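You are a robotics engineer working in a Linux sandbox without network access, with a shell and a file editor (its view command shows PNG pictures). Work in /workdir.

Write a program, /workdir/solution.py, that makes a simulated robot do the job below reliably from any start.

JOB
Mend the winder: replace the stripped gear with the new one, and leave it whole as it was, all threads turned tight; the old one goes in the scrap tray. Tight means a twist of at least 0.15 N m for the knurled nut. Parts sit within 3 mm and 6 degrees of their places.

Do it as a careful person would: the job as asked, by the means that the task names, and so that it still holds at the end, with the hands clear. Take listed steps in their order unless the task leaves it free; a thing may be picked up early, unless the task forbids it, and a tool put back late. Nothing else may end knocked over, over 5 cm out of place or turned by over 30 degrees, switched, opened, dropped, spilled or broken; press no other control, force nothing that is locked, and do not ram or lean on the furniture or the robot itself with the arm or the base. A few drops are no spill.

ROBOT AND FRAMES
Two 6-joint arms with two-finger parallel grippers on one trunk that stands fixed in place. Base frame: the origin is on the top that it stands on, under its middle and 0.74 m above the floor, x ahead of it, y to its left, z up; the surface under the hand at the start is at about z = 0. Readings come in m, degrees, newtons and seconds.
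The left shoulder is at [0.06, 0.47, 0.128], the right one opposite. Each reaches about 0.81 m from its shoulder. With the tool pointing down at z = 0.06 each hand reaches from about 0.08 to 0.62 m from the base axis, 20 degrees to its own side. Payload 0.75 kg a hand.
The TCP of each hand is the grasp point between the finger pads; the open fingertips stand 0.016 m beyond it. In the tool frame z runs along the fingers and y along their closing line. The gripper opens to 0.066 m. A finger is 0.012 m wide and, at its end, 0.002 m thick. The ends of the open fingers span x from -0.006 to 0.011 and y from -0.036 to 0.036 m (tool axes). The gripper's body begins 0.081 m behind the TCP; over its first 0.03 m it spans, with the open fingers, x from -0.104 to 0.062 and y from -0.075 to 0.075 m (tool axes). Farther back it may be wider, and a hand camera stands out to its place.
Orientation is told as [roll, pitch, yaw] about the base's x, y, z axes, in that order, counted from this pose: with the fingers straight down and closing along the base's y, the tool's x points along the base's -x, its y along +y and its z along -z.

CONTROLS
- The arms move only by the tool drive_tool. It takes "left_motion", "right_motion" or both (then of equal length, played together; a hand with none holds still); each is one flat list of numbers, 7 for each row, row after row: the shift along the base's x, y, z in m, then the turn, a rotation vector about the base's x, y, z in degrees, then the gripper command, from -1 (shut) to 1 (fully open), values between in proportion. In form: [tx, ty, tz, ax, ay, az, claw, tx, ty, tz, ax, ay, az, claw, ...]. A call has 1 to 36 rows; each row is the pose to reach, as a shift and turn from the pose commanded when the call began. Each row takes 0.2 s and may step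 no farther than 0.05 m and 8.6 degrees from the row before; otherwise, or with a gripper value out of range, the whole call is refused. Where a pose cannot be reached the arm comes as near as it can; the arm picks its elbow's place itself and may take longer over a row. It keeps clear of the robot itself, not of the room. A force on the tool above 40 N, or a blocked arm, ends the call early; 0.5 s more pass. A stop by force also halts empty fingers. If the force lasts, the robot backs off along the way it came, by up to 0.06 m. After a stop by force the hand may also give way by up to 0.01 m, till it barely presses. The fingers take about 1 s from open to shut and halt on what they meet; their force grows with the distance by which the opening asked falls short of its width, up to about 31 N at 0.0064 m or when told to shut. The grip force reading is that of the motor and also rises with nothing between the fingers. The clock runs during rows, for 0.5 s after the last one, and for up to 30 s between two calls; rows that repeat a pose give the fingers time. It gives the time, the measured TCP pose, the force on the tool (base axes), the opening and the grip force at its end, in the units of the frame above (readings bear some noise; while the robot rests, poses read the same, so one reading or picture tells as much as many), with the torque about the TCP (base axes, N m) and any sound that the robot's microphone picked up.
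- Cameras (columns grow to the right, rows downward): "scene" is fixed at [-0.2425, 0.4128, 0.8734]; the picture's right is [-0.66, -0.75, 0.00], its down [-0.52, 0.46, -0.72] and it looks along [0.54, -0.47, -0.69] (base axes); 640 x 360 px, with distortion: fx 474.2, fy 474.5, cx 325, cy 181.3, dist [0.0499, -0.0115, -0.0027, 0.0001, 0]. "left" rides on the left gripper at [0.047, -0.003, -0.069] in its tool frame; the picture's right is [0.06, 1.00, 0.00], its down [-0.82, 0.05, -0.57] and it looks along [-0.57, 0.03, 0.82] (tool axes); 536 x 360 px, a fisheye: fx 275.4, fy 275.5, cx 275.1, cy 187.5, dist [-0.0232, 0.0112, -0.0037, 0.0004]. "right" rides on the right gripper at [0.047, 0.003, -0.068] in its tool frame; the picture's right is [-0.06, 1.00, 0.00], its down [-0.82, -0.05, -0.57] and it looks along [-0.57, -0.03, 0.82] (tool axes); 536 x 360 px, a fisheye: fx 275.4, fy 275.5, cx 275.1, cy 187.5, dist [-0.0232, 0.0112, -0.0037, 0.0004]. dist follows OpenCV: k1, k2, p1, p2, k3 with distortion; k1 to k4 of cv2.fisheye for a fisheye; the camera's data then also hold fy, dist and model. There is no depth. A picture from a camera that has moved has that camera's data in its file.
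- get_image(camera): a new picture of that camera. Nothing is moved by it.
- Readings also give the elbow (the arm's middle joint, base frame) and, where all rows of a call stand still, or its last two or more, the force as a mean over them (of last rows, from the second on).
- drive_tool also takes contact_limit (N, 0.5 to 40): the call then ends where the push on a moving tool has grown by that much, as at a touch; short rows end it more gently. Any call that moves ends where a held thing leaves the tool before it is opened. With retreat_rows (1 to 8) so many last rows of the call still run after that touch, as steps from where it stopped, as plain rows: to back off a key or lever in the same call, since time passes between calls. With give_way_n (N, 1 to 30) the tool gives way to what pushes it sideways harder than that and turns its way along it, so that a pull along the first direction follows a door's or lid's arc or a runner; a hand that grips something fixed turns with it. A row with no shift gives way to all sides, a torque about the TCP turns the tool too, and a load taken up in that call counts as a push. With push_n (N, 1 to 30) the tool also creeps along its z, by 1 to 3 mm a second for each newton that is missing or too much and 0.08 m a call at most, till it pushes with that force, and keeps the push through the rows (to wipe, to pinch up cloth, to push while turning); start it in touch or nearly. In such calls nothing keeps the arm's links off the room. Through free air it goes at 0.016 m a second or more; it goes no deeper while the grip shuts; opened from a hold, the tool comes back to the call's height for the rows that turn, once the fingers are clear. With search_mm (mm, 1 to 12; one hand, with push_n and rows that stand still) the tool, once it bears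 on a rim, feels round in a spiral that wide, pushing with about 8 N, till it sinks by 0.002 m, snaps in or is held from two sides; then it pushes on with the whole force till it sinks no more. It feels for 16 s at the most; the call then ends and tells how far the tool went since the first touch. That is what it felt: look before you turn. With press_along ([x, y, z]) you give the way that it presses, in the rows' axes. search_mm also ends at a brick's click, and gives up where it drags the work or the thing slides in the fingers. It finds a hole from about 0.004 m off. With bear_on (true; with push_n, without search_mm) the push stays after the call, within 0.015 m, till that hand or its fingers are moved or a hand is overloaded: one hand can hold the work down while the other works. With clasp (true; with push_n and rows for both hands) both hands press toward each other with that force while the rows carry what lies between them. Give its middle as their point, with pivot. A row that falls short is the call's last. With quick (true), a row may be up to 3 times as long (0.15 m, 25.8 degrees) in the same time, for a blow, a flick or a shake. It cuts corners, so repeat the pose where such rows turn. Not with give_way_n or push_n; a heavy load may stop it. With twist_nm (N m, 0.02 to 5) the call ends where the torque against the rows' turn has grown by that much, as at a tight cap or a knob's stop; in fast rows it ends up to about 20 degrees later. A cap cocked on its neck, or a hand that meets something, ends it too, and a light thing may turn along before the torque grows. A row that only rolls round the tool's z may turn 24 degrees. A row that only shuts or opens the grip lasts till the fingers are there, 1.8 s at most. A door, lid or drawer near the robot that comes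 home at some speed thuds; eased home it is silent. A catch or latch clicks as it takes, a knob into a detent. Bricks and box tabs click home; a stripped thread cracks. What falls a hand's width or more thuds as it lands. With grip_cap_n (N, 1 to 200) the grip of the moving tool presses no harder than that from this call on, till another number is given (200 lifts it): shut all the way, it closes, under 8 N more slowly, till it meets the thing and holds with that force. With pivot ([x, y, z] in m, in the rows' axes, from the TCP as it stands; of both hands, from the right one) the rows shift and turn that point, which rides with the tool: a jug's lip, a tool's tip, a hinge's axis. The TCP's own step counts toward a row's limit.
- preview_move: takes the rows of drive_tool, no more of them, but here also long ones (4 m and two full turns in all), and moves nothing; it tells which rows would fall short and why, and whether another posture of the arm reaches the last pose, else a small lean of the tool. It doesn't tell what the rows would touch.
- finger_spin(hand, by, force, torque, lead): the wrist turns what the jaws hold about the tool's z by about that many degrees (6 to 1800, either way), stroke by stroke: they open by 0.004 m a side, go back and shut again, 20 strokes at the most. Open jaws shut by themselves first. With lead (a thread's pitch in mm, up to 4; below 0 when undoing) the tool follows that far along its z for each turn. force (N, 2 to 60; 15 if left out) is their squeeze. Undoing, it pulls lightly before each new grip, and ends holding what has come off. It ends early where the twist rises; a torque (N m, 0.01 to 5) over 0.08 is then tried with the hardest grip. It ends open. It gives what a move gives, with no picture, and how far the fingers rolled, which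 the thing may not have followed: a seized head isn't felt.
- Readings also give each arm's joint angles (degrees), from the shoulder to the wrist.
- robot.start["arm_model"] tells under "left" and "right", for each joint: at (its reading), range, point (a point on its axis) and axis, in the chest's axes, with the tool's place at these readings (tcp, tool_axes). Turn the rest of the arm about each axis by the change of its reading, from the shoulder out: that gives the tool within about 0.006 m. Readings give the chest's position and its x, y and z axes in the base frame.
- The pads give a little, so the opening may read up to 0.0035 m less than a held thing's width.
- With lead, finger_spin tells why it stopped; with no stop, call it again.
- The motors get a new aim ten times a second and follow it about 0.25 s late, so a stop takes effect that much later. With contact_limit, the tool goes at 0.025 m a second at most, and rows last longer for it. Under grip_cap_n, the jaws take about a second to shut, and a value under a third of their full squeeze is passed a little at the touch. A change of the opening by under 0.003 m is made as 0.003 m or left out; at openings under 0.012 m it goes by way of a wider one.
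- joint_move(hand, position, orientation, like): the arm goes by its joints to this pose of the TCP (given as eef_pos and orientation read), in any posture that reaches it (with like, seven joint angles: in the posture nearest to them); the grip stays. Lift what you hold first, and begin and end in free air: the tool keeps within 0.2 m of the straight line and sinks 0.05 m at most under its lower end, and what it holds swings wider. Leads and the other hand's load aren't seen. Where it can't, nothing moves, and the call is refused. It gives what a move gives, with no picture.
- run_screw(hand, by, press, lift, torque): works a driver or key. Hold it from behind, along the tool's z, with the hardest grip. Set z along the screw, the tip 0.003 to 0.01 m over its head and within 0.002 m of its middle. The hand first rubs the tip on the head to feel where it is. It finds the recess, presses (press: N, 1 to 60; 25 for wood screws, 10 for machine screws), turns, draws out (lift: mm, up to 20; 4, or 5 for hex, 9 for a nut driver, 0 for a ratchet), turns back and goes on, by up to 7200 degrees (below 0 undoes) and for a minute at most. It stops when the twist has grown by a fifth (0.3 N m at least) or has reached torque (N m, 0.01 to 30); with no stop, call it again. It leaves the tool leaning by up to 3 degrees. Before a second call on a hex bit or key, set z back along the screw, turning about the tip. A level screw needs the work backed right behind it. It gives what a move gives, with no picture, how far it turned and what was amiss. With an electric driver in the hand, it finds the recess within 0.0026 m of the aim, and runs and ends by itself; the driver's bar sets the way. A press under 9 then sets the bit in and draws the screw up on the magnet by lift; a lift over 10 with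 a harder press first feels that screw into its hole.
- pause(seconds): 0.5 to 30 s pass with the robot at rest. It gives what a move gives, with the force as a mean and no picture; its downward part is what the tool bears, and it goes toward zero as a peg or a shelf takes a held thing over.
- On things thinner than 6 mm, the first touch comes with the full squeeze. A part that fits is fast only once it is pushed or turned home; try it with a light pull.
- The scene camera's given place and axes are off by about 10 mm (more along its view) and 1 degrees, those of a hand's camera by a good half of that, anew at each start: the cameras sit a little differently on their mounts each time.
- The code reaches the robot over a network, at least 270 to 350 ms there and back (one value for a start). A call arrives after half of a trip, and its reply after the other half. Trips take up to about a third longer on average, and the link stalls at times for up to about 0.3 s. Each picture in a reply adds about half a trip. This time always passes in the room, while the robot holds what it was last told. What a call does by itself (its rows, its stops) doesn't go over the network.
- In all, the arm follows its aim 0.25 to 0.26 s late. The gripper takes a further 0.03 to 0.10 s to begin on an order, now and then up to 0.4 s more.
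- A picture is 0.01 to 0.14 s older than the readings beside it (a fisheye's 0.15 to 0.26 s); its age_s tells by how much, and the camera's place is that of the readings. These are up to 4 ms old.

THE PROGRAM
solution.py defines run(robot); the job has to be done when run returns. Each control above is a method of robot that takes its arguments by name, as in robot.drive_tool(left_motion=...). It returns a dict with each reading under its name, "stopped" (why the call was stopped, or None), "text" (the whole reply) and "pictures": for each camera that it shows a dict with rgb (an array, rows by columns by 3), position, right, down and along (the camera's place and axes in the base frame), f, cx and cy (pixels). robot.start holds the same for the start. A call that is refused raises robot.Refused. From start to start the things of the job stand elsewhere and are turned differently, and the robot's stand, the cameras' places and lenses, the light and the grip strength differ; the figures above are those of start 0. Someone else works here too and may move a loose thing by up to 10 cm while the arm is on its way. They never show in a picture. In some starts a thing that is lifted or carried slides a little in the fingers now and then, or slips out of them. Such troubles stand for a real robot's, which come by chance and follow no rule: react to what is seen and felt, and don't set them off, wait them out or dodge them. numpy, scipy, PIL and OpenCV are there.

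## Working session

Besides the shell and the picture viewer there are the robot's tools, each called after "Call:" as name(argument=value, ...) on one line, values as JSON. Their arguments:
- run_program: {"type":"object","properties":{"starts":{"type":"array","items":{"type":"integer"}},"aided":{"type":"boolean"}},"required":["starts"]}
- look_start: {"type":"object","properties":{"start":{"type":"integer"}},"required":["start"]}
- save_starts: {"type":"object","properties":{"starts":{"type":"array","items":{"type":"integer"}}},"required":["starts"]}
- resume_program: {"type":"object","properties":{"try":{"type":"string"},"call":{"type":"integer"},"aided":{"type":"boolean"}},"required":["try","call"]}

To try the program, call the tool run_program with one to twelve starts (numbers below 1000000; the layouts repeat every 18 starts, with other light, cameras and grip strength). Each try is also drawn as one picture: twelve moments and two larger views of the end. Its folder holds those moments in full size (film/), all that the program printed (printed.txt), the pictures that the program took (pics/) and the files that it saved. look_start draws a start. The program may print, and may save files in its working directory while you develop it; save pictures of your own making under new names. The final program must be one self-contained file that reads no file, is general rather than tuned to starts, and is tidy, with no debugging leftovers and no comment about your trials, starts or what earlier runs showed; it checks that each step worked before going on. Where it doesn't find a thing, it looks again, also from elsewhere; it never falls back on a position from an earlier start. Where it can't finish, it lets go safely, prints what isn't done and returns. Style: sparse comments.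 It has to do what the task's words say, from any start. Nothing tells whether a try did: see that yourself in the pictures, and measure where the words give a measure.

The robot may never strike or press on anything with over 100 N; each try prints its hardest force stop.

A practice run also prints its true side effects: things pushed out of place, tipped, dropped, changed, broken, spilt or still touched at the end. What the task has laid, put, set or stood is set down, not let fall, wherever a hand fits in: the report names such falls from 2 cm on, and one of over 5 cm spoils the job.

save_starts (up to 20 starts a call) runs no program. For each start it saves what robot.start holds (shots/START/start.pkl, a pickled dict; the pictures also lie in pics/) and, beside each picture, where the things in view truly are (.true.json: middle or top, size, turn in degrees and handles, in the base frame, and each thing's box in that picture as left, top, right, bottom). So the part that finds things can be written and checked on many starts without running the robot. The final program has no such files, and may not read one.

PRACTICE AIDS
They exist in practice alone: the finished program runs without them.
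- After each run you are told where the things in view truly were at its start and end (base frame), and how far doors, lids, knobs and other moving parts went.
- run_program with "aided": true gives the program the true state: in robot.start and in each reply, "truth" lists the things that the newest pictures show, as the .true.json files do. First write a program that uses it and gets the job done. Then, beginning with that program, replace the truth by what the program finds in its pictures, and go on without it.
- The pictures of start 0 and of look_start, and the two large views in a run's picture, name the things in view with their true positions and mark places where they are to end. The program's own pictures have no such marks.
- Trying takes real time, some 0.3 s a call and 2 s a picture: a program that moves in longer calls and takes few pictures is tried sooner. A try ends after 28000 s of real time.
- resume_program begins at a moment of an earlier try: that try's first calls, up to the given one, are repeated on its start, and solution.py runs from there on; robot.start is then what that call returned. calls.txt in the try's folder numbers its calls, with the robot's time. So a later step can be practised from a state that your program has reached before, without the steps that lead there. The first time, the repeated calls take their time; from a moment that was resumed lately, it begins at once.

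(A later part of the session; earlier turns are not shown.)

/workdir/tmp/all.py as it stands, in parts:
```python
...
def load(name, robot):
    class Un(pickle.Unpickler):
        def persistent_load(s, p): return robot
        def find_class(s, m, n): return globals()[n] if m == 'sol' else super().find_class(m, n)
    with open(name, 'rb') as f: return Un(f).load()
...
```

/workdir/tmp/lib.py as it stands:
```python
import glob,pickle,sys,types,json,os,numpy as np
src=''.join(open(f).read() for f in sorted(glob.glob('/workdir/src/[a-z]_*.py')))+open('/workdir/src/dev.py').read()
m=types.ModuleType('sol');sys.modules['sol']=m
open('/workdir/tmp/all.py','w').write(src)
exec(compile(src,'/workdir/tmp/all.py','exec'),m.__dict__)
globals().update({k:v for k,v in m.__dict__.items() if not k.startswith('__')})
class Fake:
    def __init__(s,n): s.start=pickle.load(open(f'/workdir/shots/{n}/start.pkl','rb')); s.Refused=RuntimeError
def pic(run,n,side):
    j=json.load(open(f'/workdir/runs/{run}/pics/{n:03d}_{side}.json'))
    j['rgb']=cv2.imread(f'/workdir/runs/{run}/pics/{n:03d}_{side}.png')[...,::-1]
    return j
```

```bash
cd /workdir; cat src/f_job.py src/g_run.py src/dev.py
```

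```text
# ---------------------------------------------------------------- moving about

LOOKOUTS = [(0.18, 0.12, 0), (0.36, 0.28, 0), (0.20, 0.36, 0), (0.30, 0.12, -60), (0.26, 0.20, -130), (0.40, 0.42, 0)]
SWING = 160 * DEG
NUT_OPENING = 37 * MM
TWIST = 0.24


class Job(World):
    def __init__(self, robot):
        super().__init__(robot)
        self.busy = set(self.arms)

    def use(self, arm):
        for other in self.busy - {arm}:
            self.withdraw(other)
        self.busy.add(arm)

    def withdraw(self, arm):
        self.travel(arm, arm.rest, OPEN)
        self.busy.discard(arm)

    def overlap(self, points, heights):
        """How far the deepest of the points lies under the top of things."""
        return (heights[self.table.cells(points)] - points[..., 2]).max(-1)

    def travel(self, arm, goal, opening=None):
        """Over to a pose, no higher than it takes to clear what lies on the way."""
        part = self.held(arm)
        points = arm.cloud(max(arm.gap, opening or 0))
        if part:
            points = np.vstack([points, apply(part.T, part.cloud)])
        heights = np.maximum(self.table.heights(self.clouds(arm), 25 * MM), 0)
        pace = 0.025 if part else 0.04
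        way = arm.between(arm.hand, goal, pace)
        levels = np.array([T[2, 3] for T in way])
        needed = levels + [self.overlap(apply(T, points), heights) + 18 * MM for T in way]
        needed = np.maximum(ndimage.maximum_filter1d(needed, 3), levels)
        needed = np.minimum(np.maximum.accumulate(needed), np.maximum.accumulate(needed[::-1])[::-1])
        way = [arm.within_reach(raised(T, z - T[2, 3]), 4 * MM) for T, z in zip(way, needed)]
        if opening is not None and needed[0] > levels[0] + 2 * MM and opening > arm.gap + 3 * MM:
            arm.move(way[0])
        arm.move(*way[int(needed[0] < levels[0] + 2 * MM):], *[goal] * int(needed[-1] > levels[-1]), pace=1.2 * pace, opening=opening)

    def lower(self, arm, goal, enough, push=8.0, steps=5):
        """Down to the goal and on, till the hand is at the height that is enough (True) or bears on something."""
        for k in range(steps):
            target = raised(goal, -3 * MM * k)
            arm.glide(target, pace=5 * MM, free=False)
            if arm.hand[2, 3] < enough:
                return True
            if arm.borne > push and arm.hand[2, 3] > target[2, 3] + 1.5 * MM:
                break
        return False

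    # ------------------------------------------------------------ finding

    def lookout(self, arm, x, y, yaw):
        side = np.sign(arm.shoulder[1])
        return hand_pose((x, side * y, 0.3), side * yaw * DEG)

    def survey(self, arm, things, views):
        """Look over one side of the table: the camera's place, the winder, that side's things and its bare room."""
        self.use(arm)
        things, steady = [self.winder, *things], False
        for n, spot in enumerate(LOOKOUTS):
            if n >= views and not things:
                return
            self.travel(arm, self.lookout(arm, *spot), OPEN)
            try:
                view = self.picture(arm)
            except Setback:
                continue
            if steady:
                self.look(arm, view)
            for part in list(things):
                if (steady or part is self.winder) and self.search(arm, view, part, 0.3):
                    things.remove(part)
                    steady = True
            if steady:
                self.table.note(view, arm.hand @ arm.mount, self.scene())
        if self.winder in things:
            raise Trouble(f"the {arm.side} hand's camera did not find the winder")

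    def see(self, arm, part, mounted=False):
        """Look at a part, and at the winder if the part is on it or meant for it; if either has moved, seek it nearby."""
        view = self.picture(arm)
        seen = self.look(arm, view, part)
        if (mounted or part.parent is self.winder) and self.winder not in seen:
            if not self.search(arm, view, self.winder, 0.12):
                return False
            seen = self.look(arm, view, part)
        if part in seen or part.parent is self.winder:
            return True
        if part.parent is not arm:
            return self.search(arm, view, part, 0.12)
        usual, part.slack = part.slack, 4 * part.slack
        seen, part.slack = self.look(arm, view, part, reaches=(20, 16) + WIDE), usual
        return part in seen

    def find(self, part):
        """Seek a part that is not where it was: from over its last place first, then from all the lookouts."""
        part = self.winder if part.parent is self.winder else part
        last = part.last if part.T is None else self.where(part)[:3, 3]
        arms = sorted(self.arms, key=lambda a: a not in self.busy)
        spots = [(arm, self.lookout(arm, *spot), 0.45) for arm in arms for spot in LOOKOUTS]
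        if last is not None:
            arm = arms[0]
            near = [hand_pose(last * LEVEL + UP * 0.22, arm.bearing(last) + yaw * DEG) for yaw in (0, 110, -110)]
            spots = [(arm, arm.within_reach(shifted(T, T[:3, 0] * 0.02), 0.03), 0.2) for T in near] + spots
        for arm, T, span in spots:
            self.use(arm)
            self.travel(arm, T, OPEN)
            view = self.picture(arm)
            self.look(arm, view)
            if self.search(arm, view, part, span):
                return
        raise Trouble(f"the {part.name} is nowhere to be seen")

    # ------------------------------------------------------------ picking up

    def arm_for(self, part, goal):
        """The arm with the more reach to spare where the part is and where it goes; the right one if both have enough."""
        def spare(arm):
            ends = [arm.leaning(self.grasp(part, T), 30 * DEG if part is self.new else 4 * DEG, 0.03)
                    for T in (self.where(part), goal) if T is not None]
            return min(0.05, *map(arm.spare_reach, ends)) + 2 * MM * (arm is self.right)

        arm = max(self.arms, key=spare)
        if spare(arm) < 4 * MM:
            raise Trouble(f"the {part.name} is out of reach")
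        return arm

    def grasp(self, part, T, yaw=0.0, lean=0.0):
        return T @ part.grip @ flat(yaw=yaw) @ pitched(-lean) @ pose(R=TOOL_DOWN) @ pose(-PAD)

    def choose_grip(self, arm, part, opening):
        """The hand's pose on the part: clear of other things, and with the wrist near the middle of its roll."""
        T, lean = self.where(part), 0.0
        if part.period:
            return self.grasp(part, np.eye(4))
        outward = arm.bearing(T[:3, 3]) - yaw_of(T)
        if part is self.new:
            over_pin = self.grasp(part, self.winder.T @ raised(part.home, 0.04))
            lean = np.pi - tilt_of(arm.leaning(over_pin, 30 * DEG, 0.025))
        if part.parent is self.winder:
            yaw = outward - SWING if part in self.nuts else np.pi + yaw_of(self.winder.T) - yaw_of(T)
            return self.grasp(part, np.eye(4), yaw, lean)
        heights, points = self.table.heights(self.clouds(part), 10 * MM), arm.cloud(opening)[4:]

        def cost(turned):
            return 0.01 * abs(turned) + max(0, self.overlap(apply(self.grasp(part, T, outward + turned, lean), points), heights))

        return self.grasp(part, np.eye(4), outward + min(np.arange(-135, 136, 15) * DEG, key=cost), lean)

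    def approach(self, part, goal):
        """Bring an open hand round a part, wherever it is now."""
        opening = min(OPEN, part.width + (18 * MM if part is not self.cone else 24 * MM))
        hover = part.cloud[:, 2].max() - part.grip[2, 3] + 26 * MM
        for _ in range(7):
            if part.T is None:
                self.find(part)
            arm = self.arm_for(part, goal)
            self.use(arm)
            grip = self.choose_grip(arm, part, opening)

            def target():
                return arm.leaning(self.where(part) @ grip, 4 * DEG)

            planned = target()
            self.travel(arm, arm.within_reach(raised(planned, hover), 4 * MM), opening)
            if not self.see(arm, part):
                self.find(part)
            elif is_near(target(), planned, 15 * MM, 15 * DEG):
                planned = target()
                arm.move(arm.within_reach(raised(planned, 0.75 * hover), 4 * MM), planned, pace=0.012)
                if self.see(arm, part) and is_near(target(), planned, 6 * MM, 10 * DEG):
                    arm.settle(target(), PAD)
                    return arm, target
                arm.move(raised(arm.hand, hover))
        raise Trouble(f"the hand did not get round the {part.name}")

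    def take(self, part, goal):
        arm, target = self.approach(part, goal)
        mounted = part.parent is self.winder
        if mounted and part in self.nuts:
            self.undo(arm, part, target)
        arm.jaws(0)
        if abs(arm.gap - part.width) > 2.5 * MM:
            arm.jaws(min(OPEN, arm.gap + 20 * MM))
            raise Setback(f"the fingers missed the {part.name}")
        self.jolt()
        self.hand_over(part, arm, slack(1.5, 1.5, 1 if part in self.nuts else 2, 2))
        self.see(arm, part)
        rise = max(part.mouths) + 8 * MM - self.where(part)[2, 3] if mounted else 20 * MM
        arm.glide(arm.leaning(raised(arm.hand, rise), 4 * DEG, 3 * MM), free=False)
        if not self.see(arm, part):
            raise Setback(f"the {part.name} did not come along")
        return arm

    # ------------------------------------------------------------ setting down

    def choose_spot(self, arm, part, also_taken=()):
        """A bare place near the winder to lay a part, in easy reach and with room for the hand."""
        clouds = self.clouds(part, arm, *[p for p in (self.cone, self.crank) if p.parent is self.winder]) + list(also_taken)
        room = ndimage.distance_transform_edt(self.table.heights(clouds, 10 * MM) < 0) * self.table.cell
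        heights = self.table.heights(clouds, 15 * MM)
        home, spots = self.winder.T @ part.home, self.table.grid[::3, ::3].reshape(-1, 3)
        spots = spots[room[self.table.cells(spots)] > 0]
        outline = np.vstack([part.cloud, apply(part.grip, Round(0, 0, 0, 0, 1, 30).cloud())])
        choices = []
        for yaw in np.arange(-180, 180, 30) * DEG if part.period else [0]:
            lying = flat(yaw=yaw_of(home) + yaw) @ part.rest
            clear = room[self.table.cells(spots[:, None] + apply(lying, outline))].min(1)
            out = np.linalg.norm((spots + self.grasp(part, lying)[:3, 3] - arm.shoulder)[:, :2], axis=1)
            cost = (np.linalg.norm(spots - home[:3, 3], axis=1) + 8 * np.maximum(35 * MM - clear, 0) + 0.04 * abs(yaw)
                    + 4 * np.maximum(np.abs(out - 0.36) - 0.1, 0))
            choices += [(c, shifted(lying, p)) for c, p in zip(cost[clear > 0], spots[clear > 0])]
        for _, T in sorted(choices, key=lambda choice: choice[0])[:400]:
            G = self.grasp(part, T, 0 if part.period else arm.bearing(T[:3, 3]) - yaw_of(T))
            grip = inv(T) @ G
            way = arm.between(home @ grip, G, 0.03)
            by_pole = min(np.linalg.norm(apply(H @ inv(grip), part.cloud)[:, :2], axis=1).min() for H in way)
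            if (arm.spare_reach(G) > 0.03 and abs(arm.roll_at(G)) < 140 * DEG and by_pole > 0.06
                    and self.overlap(apply(G, arm.cloud(0.045)[4:]), heights) < -5 * MM):
                return T
        raise Trouble(f"there is no room to lay the {part.name}")

    def turned_for(self, arm, part, T, period):
        """The pose, turned by whole periods (any angle for 0) so that the wrist rolls least."""
        yaw = arm.roll_at(T @ inv(part.T))
        return T @ flat(yaw=yaw - wrap(yaw, period) if period else yaw)

    def set_down(self, arm, part, spot):
        """spot gives the part's resting pose; it is asked again after each look."""
        def goal():
            T = spot() if part.period else self.turned_for(arm, part, spot(), 0)
            return T @ inv(part.T)

        self.travel(arm, raised(goal(), 15 * MM))
        self.see(arm, part)
        G = goal()
        self.lower(arm, raised(G, -1 * MM), G[2, 3] - 15 * MM, 7, 7)
        arm.relax()
        lying = self.where(part) @ inv(part.rest)
        level = (spot() @ inv(part.rest))[2, 3]
        part.place(None, flat(*lying[:2, 3], level, yaw_of(lying)) @ part.rest, slack(2, 0.5, 0.7, 3 * bool(part.period)))
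        self.let_go(arm, part)

    def let_go(self, arm, part):
        arm.jaws(min(OPEN, arm.gap + 18 * MM))
        arm.move(arm.within_reach(raised(arm.hand, part.cloud[:, 2].max() - part.grip[2, 3] + 26 * MM), 4 * MM), pace=0.02)
        return self.see(arm, part)

    def park(self, arm, part):
        kept = []
        if self.cover.parent is self.winder:
            kept = [apply(self.choose_spot(self.right, self.cover), self.cover.cloud)]
        spot = self.choose_spot(arm, part, kept)
        self.set_down(arm, part, lambda: spot)

    def discard(self, arm, part):
        self.travel(arm, self.turned_for(arm, part, raised(self.scrap.T, 0.07), 0) @ inv(part.T))
        if not self.see(arm, self.scrap):
            raise Setback("the scrap tray is not where it was")
        self.set_down(arm, part, lambda: flat(*apply(self.scrap.T, UP * 4 * MM)))

    # ------------------------------------------------------------ fitting

    def meshing_yaw(self, arm):
        """The turn of the middle gear that suits its neighbours' teeth as they stand."""
        view = self.picture(arm)
        self.look(arm, view)
        waves = []
        for x, teeth in NEIGHBOURS:
            face = self.winder.T @ flat(x, 0, 26 * MM)
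            T, clear = tooth_phase(view, arm.hand @ arm.mount, face, teeth, self.scene(), 1 * MM)
            waves.append(-clear * np.exp(-1j * teeth * (yaw_of(T) - yaw_of(face))))
        self.waves = waves
        return np.angle(sum(waves)) / TEETH

    def thread_on(self, arm, part):
        """Thread a held part onto its shafts and lower it as far as it goes by itself."""
        seat = part.home
        if not part.period:
            T = self.turned_for(arm, part, self.winder.T @ seat @ flat(yaw=self.mesh * (part is self.new)),
                                2 * np.pi / TEETH if part is self.new else 0)
            seat = inv(self.winder.T) @ T

        def goal(height):
            return arm.leaning(self.winder.T @ raised(seat, height - seat[2, 3]) @ inv(part.T), 4 * DEG, 4 * MM)

        def check():
            if not self.see(arm, part, mounted=True):
                raise Setback(f"the {part.name} or the winder is out of sight")

        self.travel(arm, goal(max(part.mouths) + 14 * MM))
        check()
        for mouth in part.mouths[part is self.new:]:
            for _ in range(5):
                arm.glide(goal(mouth + 3.5 * MM), part.T[:3, 3], free=mouth == part.mouths[0])
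                for _ in range(3):
                    check()
                    if arm.settle(goal(mouth + 3.5 * MM), part.T[:3, 3], tries=0):
                        break
                    arm.settle(goal(mouth + 3.5 * MM), part.T[:3, 3])
                if self.lower(arm, goal(mouth - 5 * MM), goal(mouth - 3 * MM)[2, 3]):
                    break
                self.jolt()
            else:
                arm.glide(goal(max(part.mouths) + 10 * MM), free=False)
                raise Setback(f"the {part.name} does not go on")
        return goal

    def put_on(self, arm, part):
        goal, home = self.thread_on(arm, part), part.home[2, 3]
        if part in self.nuts:
            self.lower(arm, goal(home + 5 * MM), goal(home - 2 * MM)[2, 3], 5, 3)
            arm.relax()
            self.see(arm, part, mounted=True)
            part.place(self.winder, raised(part.home, self.where(part)[2, 3] - home), slack(0.3, 1.5, 0, 0))
            arm.jaws(NUT_OPENING)
            self.tighten(arm, part)
            arm.move(arm.within_reach(raised(arm.hand, 0.03), 4 * MM), pace=0.02)
            return
        push = 30 if part in (self.cone, self.crank) else 7
        self.lower(arm, goal(home - 1 * MM), goal(home - 12 * MM)[2, 3], push, 12)
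        self.jolt()
        arm.relax()
        self.hand_over(part, self.winder, slack(1, 2, 1.5, 3))
        self.let_go(arm, part)

    # ------------------------------------------------------------ nuts

    def risen(self, arm, nut):
        """How high a nut stands over the cover; the open hand is set round it anew."""
        nut.slack = slack(0.3, 1.5, 0, 0)
        self.jolt(1 * MM, 0.5 * DEG)
        self.see(arm, nut)
        height = nut.T[2, 3] - nut.home[2, 3]
        round_it = self.winder.T @ raised(nut.home, min(0.6 * height, 2 * MM))
        G = self.grasp(nut, round_it, hand_yaw(arm.hand) - yaw_of(round_it))
        arm.settle(arm.leaning(G, 4 * DEG), PAD, close=1.3 * MM, level=2 * MM, tries=2)
        return height

    def undo(self, arm, nut, target):
        for stroke in range(14):
            start = arm.aim[5]
            arm.roll((start, 0, 0), (-SWING, 0, 0), (-SWING, 0, 0), (-SWING, NUT_OPENING, 0), *[(SWING, NUT_OPENING, 0)] * 2)
            if self.risen(arm, nut) > 5.5 * MM and stroke >= 7:
                return
        raise Trouble(f"the {nut.name} does not come off")

    def tighten(self, arm, nut):
        for stroke in range(12):
            arm.roll(*[(-SWING, NUT_OPENING, 0)] * 2)
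            if self.risen(arm, nut) < 1.5 * MM:
                break
            start, dip = arm.aim[5], 2 * MM
            turning = arm.roll((start, 0, 0), (start, 0, dip), (SWING, 0, dip), (SWING, 0, 0), twist_nm=0.15)
            arm.jaws(NUT_OPENING)
            if not turning:
                break
        for _ in range(3):
            said = arm.spin(by=720, force=20, torque=TWIST, lead=1)
            self.risen(arm, nut)
            if "twist" in said or "tight" in said:
                break

    # ------------------------------------------------------------ the whole job

    def recover(self, part):
        """After a setback: lay the part aside if it is still held, else note that it has to be sought."""
        arm = part.parent
        if arm in self.arms:
            if arm.gap > 3 * MM:
                self.park(arm, part)
            else:
                part.last = self.where(part)[:3, 3]
                part.place(None, None, FIXED)

    def handle(self, part, put, goal=None):
        for _ in range(4):
            try:
                return put(self.take(part, goal and goal()), part)
            except Setback as setback:
                print(f"{part.name}: {setback}")
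                self.recover(part)
        raise Trouble(f"the {part.name} could not be moved")

    def step_survey(self):
        self.withdraw(self.left)
        self.survey(self.right, [self.scrap], 3)
        self.survey(self.left, [self.spares, self.new], 1)

    def step_scrap(self):
        self.handle(self.old, self.discard, lambda: self.scrap.T)
        self.travel(self.right, hand_pose(apply(self.winder.T, (0, 0, 0.13)), yaw_of(self.winder.T) + np.pi / 2), OPEN)
        self.mesh = self.meshing_yaw(self.right)

    def steps(self):
        off = [self.cone, self.crank, self.cone_nut, self.crank_nut, self.cover]
        steps = [("look over the table", self.step_survey)]
        steps += [(f"take off the {p.name}", lambda p=p: self.handle(p, self.park)) for p in off]
        steps += [("lay the old gear in the scrap tray", self.step_scrap)]
        steps += [(f"fit the {p.name}", lambda p=p: self.handle(p, self.put_on, lambda: self.winder.T @ p.home))
                  for p in [self.new, *off[::-1]]]
        return steps + [("clear the hands", lambda: [self.withdraw(arm) for arm in list(self.busy)])]


def run(robot):
    job = Job(robot)
    steps = job.steps()
    for k, (_, step) in enumerate(steps):
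        try:
            step()
        except (Trouble, robot.Refused) as why:
            print(f"Stopped: {why}. Not done: " + "; ".join(name for name, _ in steps[k:]) + ".")
            return
    print("The winder is mended.")


# ---------------------------------------------------------------- DEV ONLY
import pickle, os, time, sys, traceback, functools
np.set_printoptions(linewidth=200, suppress=True, precision=1)
U = np.array([MM] * 3 + [DEG] * 3)
DEV = dict(out=None, depth=0, robot=None, draw=True)
def say(*a):
    r = DEV['robot']
    if DEV['out']: print('%4d %5.0f ' % (r.n, r.clock) + '  ' * DEV['depth'], *a, file=DEV['out'], flush=True)
class Spy:
    def __init__(s, robot):
        s.r = robot; s.start = robot.start; s.Refused = robot.Refused; s.n = 0; s.log = []; s.clock = robot.start.get('clock', 0)
        s.truth = robot.start.get('truth'); s.winder = None
    def __getattr__(s, name):
        f = getattr(s.r, name)
        def call(**k):
            try: r = f(**k)
            except s.Refused as e:
                say('REFUSED', name, e); raise
            s.n += 1
            s.truth = r.get('truth', s.truth); s.clock = r.get('clock', s.clock)
            s.log.append((s.n, name, k, {a: b for a, b in r.items() if a != 'pictures'}))
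            extra = [l for l in r['text'].split('\n') if not l.startswith(('left_', 'right_', 'chest', 'clock', 'taken', 'left joints', 'right joints'))]
            if extra or r.get('stopped'): say('!!', name, {a: b for a, b in k.items() if 'motion' not in a}, extra, r.get('stopped') or '')
            return r
        return call
def draw_sight(w, name):
    view, e, x = w.sight; sc = 2
    im = cv2.resize(view.rgb.astype(np.uint8)[..., ::-1], None, fx=sc, fy=sc, interpolation=cv2.INTER_CUBIC).copy()
    cs, _ = cv2.findContours(cv2.resize(view.free, None, fx=sc, fy=sc), cv2.RETR_LIST, cv2.CHAIN_APPROX_SIMPLE); cv2.drawContours(im, cs, -1, (160, 80, 0))
    for p, a, o in zip(e.uv, e.aim, e.found):
        cv2.circle(im, tuple(np.round((p + .5) * sc - .5).astype(int)), 1, (255, 0, 255) if not o else (0, 255, 0) if norm(a - p) < 1 else (0, 0, 255), -1)
    cv2.imwrite(name, im, [cv2.IMWRITE_JPEG_QUALITY, 90])
class Keep(pickle.Pickler):
    def reducer_override(s, o):
        if isinstance(o, (View, Edges)): return (int, ())
        return NotImplemented
    def persistent_id(s, o): return 'robot' if isinstance(o, Spy) else None
def register():
    import types
    m = sys.modules.setdefault('sol', types.ModuleType('sol'))
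    for n, c in list(globals().items()):
        if isinstance(c, type) and c.__module__ in ('<run_path>', '__main__', 'sol', 'solution'):
            c.__module__ = 'sol'; setattr(m, n, c)
def save(obj, name):
    register()
    with open(name, 'wb') as f: Keep(f).dump(obj)
def load(name, robot):
    class Un(pickle.Unpickler):
        def persistent_load(s, p): return robot
        def find_class(s, m, n): return globals()[n] if m == 'sol' else super().find_class(m, n)
    with open(name, 'rb') as f: return Un(f).load()
TRUE = {'winder': 'yarn winder', 'cone': 'winding cone', 'crank': 'winder crank', 'cone nut': 'knurled nut', 'crank nut': 'knurled nut', 'cover': 'gear cover',
        'old gear': 'stripped gear', 'new gear': 'new gear', 'scrap tray': 'scrap tray', 'spares tray': 'blue spares tray'}
def vs_truth(w, part, truth=None):
    r = DEV['robot']; truth = truth or r.truth
    if not truth or part.T is None or w.winder.T is None: return ''
    for t in truth:
        if t['name'] == 'yarn winder' and r: r.winder = t
    tw = r.winder if r else next((t for t in truth if t['name'] == 'yarn winder'), None)
    c = apply(w.where(part), (part.cloud.min(0) + part.cloud.max(0)) / 2)
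    ts = [t for t in truth if t['name'] == TRUE[part.name] and 'yaw' in t]
    if not ts or not tw: return '(no truth)'
    t = min(ts, key=lambda t: norm(np.array(t['centre']) - c))
    W = flat(*tw['centre'][:2], 0, tw['yaw'] * DEG)
    if part is w.winder: return 'abs err %s yaw %.1f true %s %.0f' % ((c - t['centre'])[:2] / MM, wrap(yaw_of(part.T) - t['yaw'] * DEG) / DEG, np.array(t['centre'][:2]) / MM, t['yaw'])
    a, b = apply(inv(w.winder.T), c), apply(inv(W), t['centre'])
    per = part.period or (2 * np.pi / TEETH if 'gear' in part.name else 2 * np.pi)
    return 'true %s yaw %.0f tilt %s | err %s yaw %.1f tilt %.1f' % (b / MM, wrap((t['yaw'] - tw['yaw']) * DEG) / DEG, t['tilt'], (a - b) / MM,
        wrap(yaw_of(w.where(part)) - yaw_of(w.winder.T) - (t['yaw'] - tw['yaw']) * DEG, per) / DEG, tilt_of(w.where(part)) / DEG)
def brief(v):
    if isinstance(v, Part): return v.name
    if isinstance(v, Arm): return v.side
    if isinstance(v, np.ndarray): return '%s/%.0f' % (v[:3, 3] / MM, yaw_of(v) / DEG if v[2, 2] > 0 else hand_yaw(v) / DEG) if v.shape == (4, 4) else ''
    if isinstance(v, (set, list, tuple)): return '[' + ','.join(map(brief, v)) + ']'
    if isinstance(v, float): return '%.4g' % v
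    if isinstance(v, (str, int, bool, np.bool_)) or v is None: return str(v)
    return ''
def state(a):
    return 'hand %s lean %.1f j7 %.0f Fz %.1f gap %.1f' % (brief(a.hand), 180 - tilt_of(a.hand) / DEG, a.q[5] / DEG, a.borne, a.gap / MM)
def trace(cls, name, after=None, enter=True):
    f = getattr(cls, name)
    @functools.wraps(f)
    def g(self, *a, **k):
        head = name + ' ' + ' '.join(filter(None, map(brief, a)))
        if enter: say(head)
        DEV['depth'] += 1
        try: r = f(self, *a, **k)
        except Trouble as e:
            say('RAISED in', name, e); raise
        finally: DEV['depth'] -= 1
        if after: say(('' if enter else head), '->', brief(r), after(self, r, *a, **k))
        return r
    setattr(cls, name, g)
def after_look(w, r, arm, view, *parts, **k):
    if not getattr(w, 'sight', None): return ''
    if DEV['draw']: draw_sight(w, 's%04d.jpg' % DEV['robot'].n)
    text = ' '.join('%s %.2f' % (p.name, s) for p, s in w.sight[2].items() if p in parts or p is w.winder or p.parent is arm or s < .7)
    return text + ''.join('\n' + ' ' * 22 + p.name + ': ' + vs_truth(w, p) for p in (parts or [w.winder]) if vs_truth(w, p))
def after_picture(w, r, arm):
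    save(w, 'c%04d.pkl' % DEV['robot'].n); return state(arm)
def watch():
    for n in 'take approach park discard put_on thread_on set_down let_go undo tighten find recover survey withdraw'.split():
        if hasattr(Job, n): trace(Job, n)
    trace(World, 'picture', after_picture, False)
    trace(World, 'look', after_look, False)
    trace(World, 'search', lambda w, r, arm, view, part, *a, **k: vs_truth(w, part))
    trace(Search, 'best', lambda s, r, *a: '', False)
    trace(Job, 'travel', lambda w, r, arm, *a, **k: state(arm), False)
    trace(Job, 'lower', lambda w, r, arm, *a, **k: state(arm), False)
    trace(Job, 'risen', lambda *a, **k: '', False)
    trace(Job, 'choose_spot', lambda *a, **k: '', False)
    trace(Job, 'meshing_yaw', lambda w, r, arm: str([(round(abs(v), 3), round(np.angle(v) / DEG)) for v in w.waves]), False)
    trace(Arm, 'settle', lambda a, r, goal, point=ORIGIN, **k: 'miss %s' % ((apply(goal, point) - apply(a.hand, point)) / MM), False)
    trace(Arm, 'jaws', lambda a, r, *x: state(a), False)
    trace(Arm, 'spin', lambda a, r, **k: state(a), False)
    f = globals()['tooth_phase']
    def tp(view, cam, T, teeth, *a):
        r = f(view, cam, T, teeth, *a); say('teeth', teeth, 'clear %.3f' % r[1], 'shift', (inv(T) @ r[0])[:2, 3] / MM, 'turn %.1f' % (yaw_of(inv(T) @ r[0]) / DEG)); return r
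    globals()['tooth_phase'] = tp
plain_run, plain_steps = run, Job.steps
FIRST, LAST, RESUME = 0, 99, None
def dev_steps(job):
    def wrapped(k, name, step):
        def go():
            say('=====', k, name); save(job, 'step%02d.pkl' % k); step()
        return name, go
    return [wrapped(k, *s) for k, s in enumerate(plain_steps(job)) if FIRST <= k <= LAST]
def run(robot):
    global Job
    robot = DEV['robot'] = Spy(robot); DEV['out'] = open('dev.txt', 'w'); watch(); Job.steps = dev_steps
    real, t0 = Job, time.process_time()
    try:
        if RESUME:
            job = load(RESUME, robot); robot.n = job.dev_n if hasattr(job, 'dev_n') else 0
            Job = lambda robot: job
        plain_run(robot)
    except Exception:
        say(traceback.format_exc()); print(traceback.format_exc()[-400:])
    finally:
        Job = real; say('END cpu %.0f' % (time.process_time() - t0)); save(robot.log, 'log.pkl')
```

```bash
cd /workdir; cat tmp/dl.py; cat tmp/views.py; cat tmp/wm.py; ls runs/014_start18 | head -20; grep -n "=====" runs/014_start18/dev.txt
```

```text
"""dl.py run n0 n1 : compact dev log"""
import sys,re
run,a,b=sys.argv[1],int(sys.argv[2]),int(sys.argv[3]);drop=sys.argv[4] if len(sys.argv)>4 else 'picture|^ *(approach|set_down|let_go|withdraw|thread_on|best) '
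on=False;n=0
for l in open(f'/workdir/runs/{run}/dev.txt'):
    m=re.match(r' *(\d+) +(\d+) (.*)',l)
    if m and l[:5].strip(): n=int(m[1]);t=m[3];on=a<=n<=b
    else: t=l
    if not on or re.search(drop,t): continue
    t=re.sub(r'\s+',' ',t).replace('[ ','[').replace(' ]',']').replace('-> None ','').replace('right','R').replace('left','L').replace('. ',' ').replace('.]',']').replace('true ','').replace(' hand ',' h ')
    t=re.sub(r'look [RL] ([a-z ]*) -> \[[^]]*\]',r'look',t).strip()
    t=re.sub(r"!! drive_tool \{(.*?)\} \[(.*)\].*",r'!! \2',t).replace('; the commanded pose is now the measured one','').replace(' yaw ',' y').replace(' tilt ',' t').replace(' lean ',' l').replace(' gap ',' g')
    if m and l[:5].strip(): print('\n%d'%n,t[:150],end='')
    else: print(' :',t.split(': ',1)[-1],end='')
from lib import *
def views(run):
    """(n, world, arm, view, truth) for each picture of a run"""
    log=load(f'/workdir/runs/{run}/log.pkl',None)
    shots=[(n,k['camera'],r.get('truth')) for n,name,k,r in log if name=='get_image']
    files=sorted((int(os.path.basename(f).split('_')[0]),f) for f in glob.glob(f'/workdir/runs/{run}/pics/*.png'))
    files=[x for x in files if x[0]>0][-len(shots):]
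    out={}
    for (n,side,truth),(i,f) in zip(shots,files):
        assert side in f
        out[n]=(run,n,i,side,truth)
    return out
def get(run,n,i,side,truth):
    w=load(f'/workdir/runs/{run}/c{n:04d}.pkl',None); a=getattr(w,side)
    v=View(pic(run,i,side),a.white); hide_fingers(v,a.mount,a.gap)
    return w,a,v,truth
def topview(v,cam,T,z,x0,x1,y0,y1,s=6):
    X,Y=np.meshgrid(np.arange(x0,x1,1/s),np.arange(y1,y0,-1/s))
    P=np.c_[X.ravel(),Y.ravel(),np.full(X.size,z)]*MM
    uv=v.project(apply(inv(cam)@T,P)).reshape(*X.shape,2)
    im=sample(v.rgb,uv).clip(0,255).astype(np.uint8)[...,::-1].copy()
    for x in range(int(np.ceil(x0/10))*10,int(x1),10): cv2.putText(im,str(x),(int((x-x0)*s)-8,16),0,.35,(255,255,0));cv2.line(im,(int((x-x0)*s),0),(int((x-x0)*s),6),(255,255,0))
    for y in range(int(np.ceil(y0/10))*10,int(y1),10): cv2.putText(im,str(y),(8,int((y1-y)*s)+4),0,.35,(255,255,0));cv2.line(im,(0,int((y1-y)*s)),(6,int((y1-y)*s)),(255,255,0))
    return im
SHOW=np.array([(128,128,128),(190,230,245),(255,255,255),(200,190,190),(70,70,70),(140,110,60),(130,160,0),(255,80,0),(0,220,240),(0,120,255),(110,160,200),(0,0,220)],np.uint8)
def classes(v):
    mis=np.array([v.misfit(c,v.raw) for c in range(12)]);im=SHOW[mis.argmin(0)];im[mis.min(0)>14]=(120,0,120);im[v.free==0]=0
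    return im
"""where the winder and trays truly moved"""
from lib import *
for run in sys.argv[1:]:
    log=load(f'/workdir/runs/{run}/log.pkl',None);last={};out=[]
    steps=[(int(l.split()[0]),l.split('=====')[1].split()[0]) for l in open(f'/workdir/runs/{run}/dev.txt') if '=====' in l]
    for n,name,k,r in log:
        for t in r.get('truth') or []:
            if t['name'] in('yarn winder','scrap tray','blue spares tray') and 'yaw' in t:
                p=np.r_[np.array(t['centre'][:2])*1000,t['yaw']];o=last.setdefault(t['name'],p)
                if abs(p-o).max()>2.5: out.append('%s@%d(s%s) %s'%(t['name'].split()[-2][0],n,[s for i,s in steps if i<n][-1],np.round(p-o).astype(int).tolist()));last[t['name']]=p
    print(run,'; '.join(out))
c0003.pkl
c0005.pkl
c0007.pkl
c0010.pkl
c0013.pkl
c0015.pkl
c0020.pkl
c0022.pkl
c0024.pkl
c0029.pkl
c0031.pkl
c0033.pkl
c0038.pkl
c0040.pkl
c0042.pkl
c0050.pkl
c0053.pkl
c0055.pkl
c0057.pkl
c0060.pkl
1:   0     0  ===== 0 look over the table
46:  10    19  ===== 1 take off the cone
81:  29    54  ===== 2 take off the crank
114:  50    87  ===== 3 take off the cone nut
187:  87   193  ===== 4 take off the crank nut
260: 134   317  ===== 5 take off the cover
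291: 154   350  ===== 6 lay the old gear in the scrap tray
343: 178   391  ===== 7 fit the new gear
```

```bash
cd /workdir; python tmp/dl.py 014_start18 154 200; echo; PYTHONPATH=$PYTHONPATH:tmp python tmp/wm.py 014_start18 014_start19 014_start25 014_start26 014_start28
```

```text
154 look cover 0.95 : [331.2 36.7 11] y-30 t0 | err [3 2.8 -0.5] y-0.2 t0.3
154 ===== 6 lay the old gear in the scrap tray
154 take old gear [274 -351.2 -0.2]/108
155 travel R [251.1 -93 77]/121 0.0346 h [250.9 -88.4 75.6]/122 l0.1 j7 -57 Fz 0.9 g34.2
156 teeth 22 clear 0.038 shift [0 0] turn 0.0
156 look winder 0.85 old gear 0.84 : [3.1 -0.7 31] y0 t0 | err [-0.1 0.7 -0.5] y0.0 t0.0
158 teeth 22 clear 0.026 shift [2 -0.4] turn -0.6
158 look winder 0.72 old gear 0.66 : [3.1 -0.7 31] y0 t0 | err [1.9 0.3 -0.5] y-0.6 t0.0
161 settle [251.8 -94.5 45]/121 -> True miss [0.6 -0.1 1.6]
162 jaws 0 h [252 -95.2 43.3]/120 l0.7 j7 -56 Fz 0.8 g16.8
163 teeth 22 clear 0.037 shift [0.2 -0.4] turn 1.6
163 look winder 0.82 old gear 0.62 : [3.1 -0.7 31] y1 t0 | err [0.1 0.2 0.6] y-0.3 t0.5
165 teeth 22 clear 0.043 shift [-0.2 -0.8] turn 1.4
165 look winder 0.98 old gear 0.83 : [4.3 -2.6 88] y1 t0 | err [-1.6 -0.2 1.7] y1.1 t0.5
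165 discard R old gear
166 travel R [273.1 -352.7 93.8]/29 h [272.2 -353.4 96.8]/29 l1.6 j7 2 Fz 0.1 g16.8
167 look : [231.8 -105.4 18] y-12 t0 | err [2 -10.3 -0.7] y-1.9 t0.6
167 search R scrap tray 0.12
167 look old gear 0.54 scrap tray 0.57 : [231.8 -105.4 18] y-12 t0 | err [0.3 1.7 -0.6] y0.2 t0.4
167 -> True [231.8 -105.4 18] y-12 t0 | err [0.3 1.7 -0.6] y0.2 t0.4
168 travel R [283 -344.2 43.2]/29 h [282.8 -345.3 41.1]/29 l0.2 j7 2 Fz 0.7 g16.8
169 teeth 22 clear 0.056 shift [-0.8 1.4] turn -5.0
169 look old gear 0.67 : [233.2 -105.1 28] y-90 t0 | err [1.2 1.7 0.8] y-4.0 t0.2
171 lower R [281.5 -343.6 27.7]/29 0.01373 7 7 -> False h [283.2 -342.8 29.5]/29 l0.6 j7 1 Fz 19.4 g16.8
173 jaws 0.0348 h [283.3 -342.7 29.5]/29 l0.6 j7 1 Fz -0.7 g34.9
175 teeth 22 clear 0.033 shift [0 0] turn 3.2
175 look old gear 0.88 : [231.1 -102.7 17] y-90 t0 | err [0.2 0.7 -0.5] y-0.7 t0.4
177 travel R [251.1 -91.3 130]/32 0.066 h [253.5 -90.2 122.7]/32 l0.6 j7 33 Fz 0.1 g65.7
178 look R -> [winder] winder 0.86 : abs err [1.5 4.2] y0.5 [250 -95] -59
178 teeth 36 clear 0.058 shift [-0.6 0.2] turn 4.1
178 teeth 16 clear 0.051 shift [-0.6 -1] turn 10.9
178 meshing_yaw R -> 0.01531 [(np.float64(0.058), 31), (np.float64(0.051), 6)]
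178 ===== 7 fit the new gear
178 take new gear [253.1 -93.3 18]/-58
179 travel R [290.1 85.1 62.1]/67 0.0346 h [289.5 86.8 61.1]/68 l4.1 j7 2 Fz 0.3 g34.9
180 teeth 22 clear 0.073 shift [0 0] turn -0.4
180 look new gear 1.00 : [-168.8 171.4 17] y-34 t0 | err [0.4 3.6 -1.3] y-0.6 t0.1
182 teeth 22 clear 0.069 shift [0 0] turn 0.3
182 look new gear 0.89 : [-170 173.3 17] y-34 t0 | err [1.8 1.7 -1.4] y-0.3 t0.2
185 settle [312.8 142.8 30.1]/67 -> False miss [27.9 65.5 -0.3]
186 jaws 0 h [291.1 73.3 30.8]/67 l5.2 j7 2 Fz 17.8 g0.0
187 jaws 0.02 h [297.3 70 30.9]/66 l5.2 j7 2 Fz 18.9 g19.5
187 RAISED in take the fingers missed the new gear
187 recover new gear
187 take new gear [253.2 -94 18]/-59
189 travel R [289.4 86.1 62.2]/68 0.0346 h [265.2 7.1 48.7]/66 l6.2 j7 2 Fz 8.3 g34.7
190 look winder 0.28 new gear 0.17 : [-151.7 157.8 17] y-34 t0 | err [-16.5 17.2 -1.4] y-0.3 t0.2
190 search R new gear 0.12
190 teeth 22 clear 0.038 shift [0 0.2] turn -8.0
190 look new gear 0.98 : [-151.7 157.8 17] y-34 t0 | err [-3.1 -13.5 -1.1] y2.7 t0.2
190 -> True [-151.7 157.8 17] y-34 t0 | err [-3.1 -13.5 -1.1] y2.7 t0.2
191 !! 'stops so far: 1, the hardest at 49 N', 'stopped in row 10 (R hand): the force on the tool passed its limit at 49 N (the readings are from after th
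191 RAISED in travel stopped in row 10 (R hand): the force on the tool passed its limit at 49 N (the readings are from after the stop)
191 RAISED in approach stopped in row 10 (R hand): the force on the tool passed its limit at 49 N (the readings are from after the stop)
191 RAISED in take stopped in row 10 (R hand): the force on the tool passed its limit at 49 N (the readings are from after the stop)
191 recover new gear
191 take new gear [253.2 -93.9 18]/-59
192 !! 'stops so far: 2, the hardest at 49 N', 'stopped in row 11 (R hand): the force on the tool passed its limit at 47 N (the readings are from after th
192 RAISED in travel stopped in row 11 (R hand): the force on the tool passed its limit at 47 N (the readings are from after the stop)
192 RAISED in approach stopped in row 11 (R hand): the force on the tool passed its limit at 47 N (the readings are from after the stop)
192 RAISED in take stopped in row 11 (R hand): the force on the tool passed its limit at 47 N (the readings are from after the stop)
192 recover new gear
192 take new gear [253.2 -93.9 18]/-59
193 !! "R h out of reach, approached as far as the arm can: row 12 (row 12: the arm would meet the robot's body; short by 0.003 m and 0.0 degrees)", 'stop
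193 RAISED in travel stopped in row 12 (R hand): the force on the tool passed its limit at 40 N (the readings are from after the stop)
193 RAISED in approach stopped in row 12 (R hand): the force on the tool passed its limit at 40 N (the readings are from after the stop)
193 RAISED in take stopped in row 12 (R hand): the force on the tool passed its limit at 40 N (the readings are from after the stop)
193 recover new gear
193 END cpu 21
014_start18 y@99(s4) [-1, -8, -1]; s@183(s7) [0, 6, 0]; s@184(s7) [-2, -3, 1]; s@185(s7) [-6, -17, 0]; s@186(s7) [-7, -1, 4]; s@188(s7) [-6, -12, -2]; y@189(s7) [-6, -7, 3]; y@191(s7) [-22, -27, 11]
014_start19 y@109(s4) [-8, 2, 4]; y@111(s4) [-5, 1, 2]; y@117(s4) [-1, 4, 1]; y@290(s9) [2, 4, -1]; y@311(s9) [-2, 4, 2]
014_start25 y@130(s4) [-1, -3, -1]; y@240(s7) [-2, 3, 0]
014_start26 y@104(s4) [0, -3, -1]; y@290(s9) [-10, -6, 3]; y@292(s9) [-15, -88, 7]; s@292(s9) [9, -19, 5]; y@293(s9) [0, -5, 0]; s@293(s9) [2, -4, 2]; y@294(s9) [4, -8, 1]; s@294(s9) [4, -6, 2]; y@298(s9) [2, 22, -1]; y@318(s9) [0, -4, 1]; y@321(s9) [7, 1, -3]; y@332(s9) [-1, -5, 0]; y@348(s9) [-2, -3, 1]; y@355(s9) [-3, -3, 2]; y@364(s9) [-4, -4, 2]; y@382(s9) [-2, -4, 2]; y@399(s9) [-1, -3, 1]
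014_start28 y@68(s3) [-1, -3, 1]; y@76(s3) [9, -4, 4]; y@80(s3) [-3, -2, -1]; y@111(s3) [-2, -5, 0]; y@119(s3) [-2, -4, 1]
```

View /workdir/runs/014_start18/film.png

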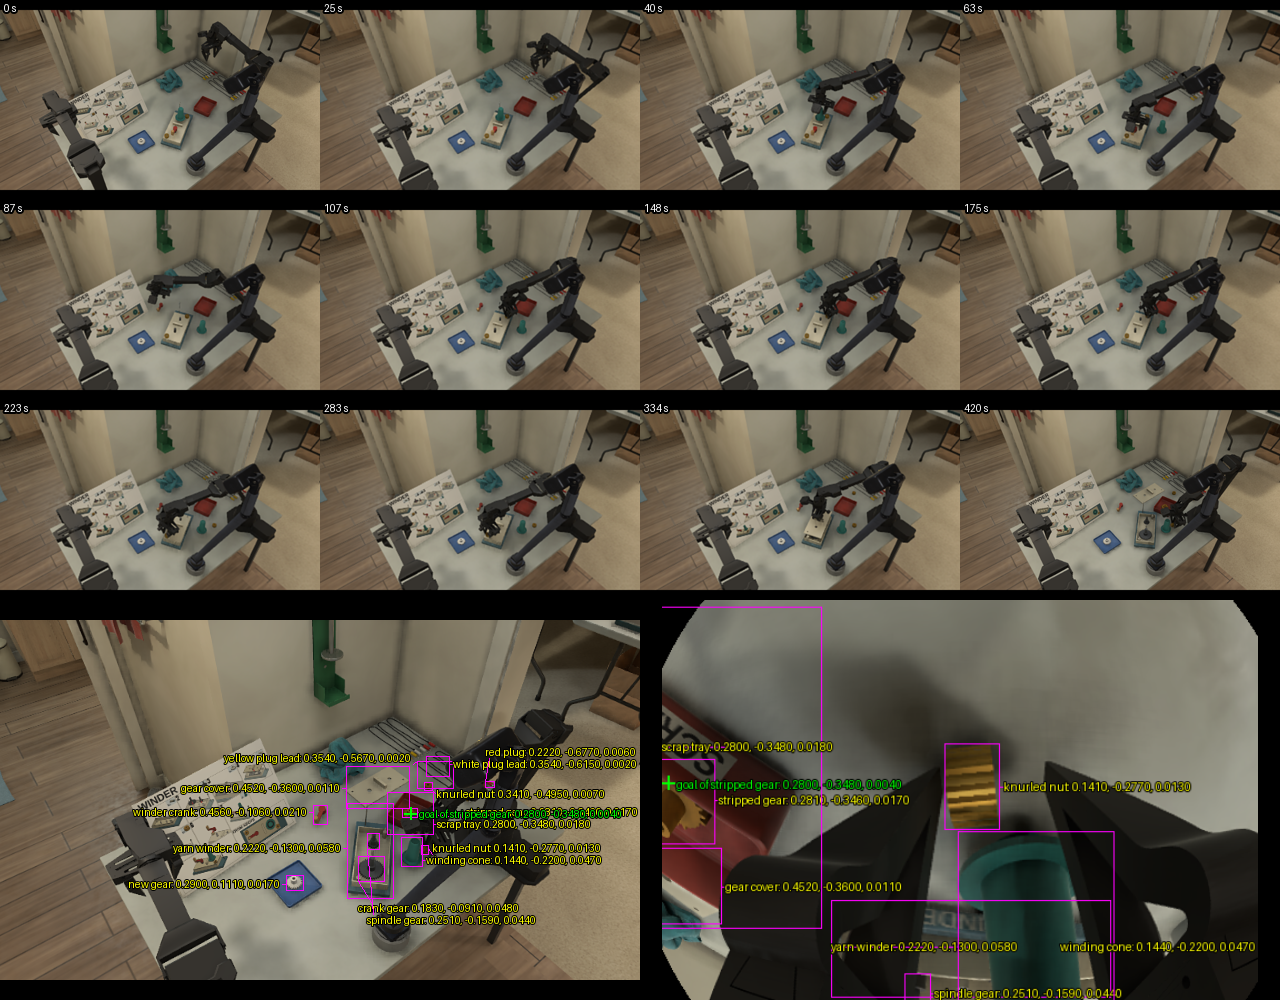

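```bash
cd /workdir; cat > tmp/jl.py <<'E'
"""jl.py run n0 n1 : joints and forces per call"""
from lib import *
run,a,b=sys.argv[1],int(sys.argv[2]),int(sys.argv[3])
log=load(f'/workdir/runs/{run}/log.pkl',None)
for n,name,k,r in log:
    if a<=n<=b and name!='get_image':
        side='left' if 'left_motion' in k or k.get('hand')=='left' else 'right'
        m=np.array(k.get(side+'_motion',[0]*7)).reshape(-1,7)
        print(n,side[0],len(m),np.round(m[-1,:3]*1000,1).tolist(),'q',r[side+'_joint angles'],'p',np.round(np.array(r[side+'_eef_pos'])*1000,1).tolist(),'F',r[side+'_wrist_force'],'g%.1f'%(r[side+'_finger_gap']*1000),(r['stopped'] or '')[:40])
E
PYTHONPATH=$PYTHONPATH:tmp python tmp/jl.py 014_start18 179 191; python - <<'E'
import pickle,sys
sys.path.insert(0,'tmp')
from lib import *
log=load('/workdir/runs/014_start18/log.pkl',None)
last={}
for n,name,k,r in log:
    ts=[t for t in r.get('truth') or [] if t['name']=='knurled nut']
    for t in ts:
        if t['centre'][2]<0.02:
            key=(round(t['centre'][0],2),round(t['centre'][1],2),round(t['centre'][2],3))
            if key not in last: last[key]=n; print(n,key,t.get('tilt'))
E
```

```text
179 r 8 [36.5, 176.6, -61.2] q [67.5, 60.2, 0.0, 23.2, -1.0, 93.7, 1.5] p [292.4, 81.4, 60.7] F [-0.5, -2.4, 0.8] g34.9 
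181 r 9 [1.8, 8.0, -30.8] q [67.7, 64.6, 0.0, 20.2, -1.4, 92.4, 2.3] p [293.6, 88.2, 30.4] F [-0.1, -0.3, 3.4] g34.9 
183 r 5 [2.2, 0.9, -7.8] q [67.9, 65.9, 0.0, 17.7, -1.3, 92.9, 2.0] p [293.5, 92.3, 30.3] F [-1.6, -5.6, 8.9] g34.9 
184 r 5 [-2.8, -8.5, -8.9] q [67.8, 58.1, 0.0, 33.2, -0.8, 83.5, 1.7] p [291.3, 88.5, 30.4] F [2.9, 5.8, 11.7] g34.9 
185 r 5 [-6.7, -21.2, -11.4] q [67.8, 52.3, 0.0, 44.3, -0.9, 79.1, 1.7] p [285.0, 71.8, 30.2] F [0.6, 5.0, 17.7] g34.7 
186 r 1 [0.0, 0.0, 0.0] q [67.0, 52.3, 0.0, 44.4, -0.9, 79.4, 1.9] p [291.1, 67.9, 30.6] F [1.6, 0.7, 17.6] g0.0 
187 r 1 [0.0, 0.0, 0.0] q [66.5, 52.1, 0.0, 44.8, -1.2, 79.3, 2.0] p [297.3, 64.6, 30.7] F [2.1, -1.5, 19.2] g19.5 
188 r 4 [1.8, -19.4, 58.2] q [66.4, 46.8, 0.0, 51.4, -1.0, 81.1, 2.0] p [286.3, 41.1, 47.1] F [2.3, 4.7, -0.1] g19.9 
189 r 5 [-33.4, -47.0, -24.7] q [66.7, 33.0, 0.0, 76.5, -0.6, 65.5, 2.3] p [264.8, 1.0, 48.1] F [6.8, 9.4, 8.5] g34.7 
191 r 12 [-83.6, -178.6, -49.6] q [68.9, 5.9, 0.0, 121.5, 1.1, 42.7, 3.0] p [188.1, -130.7, 41.3] F [-0.7, -1.7, 0.9] g35.1 stopped in row 10 (right hand): the forc
83 (0.14, -0.28, 0.008) 1
84 (0.14, -0.29, 0.008) 1
85 (0.14, -0.29, 0.007) 0
129 (0.34, -0.49, 0.007) 0
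193 (0.14, -0.28, 0.013) 90
```

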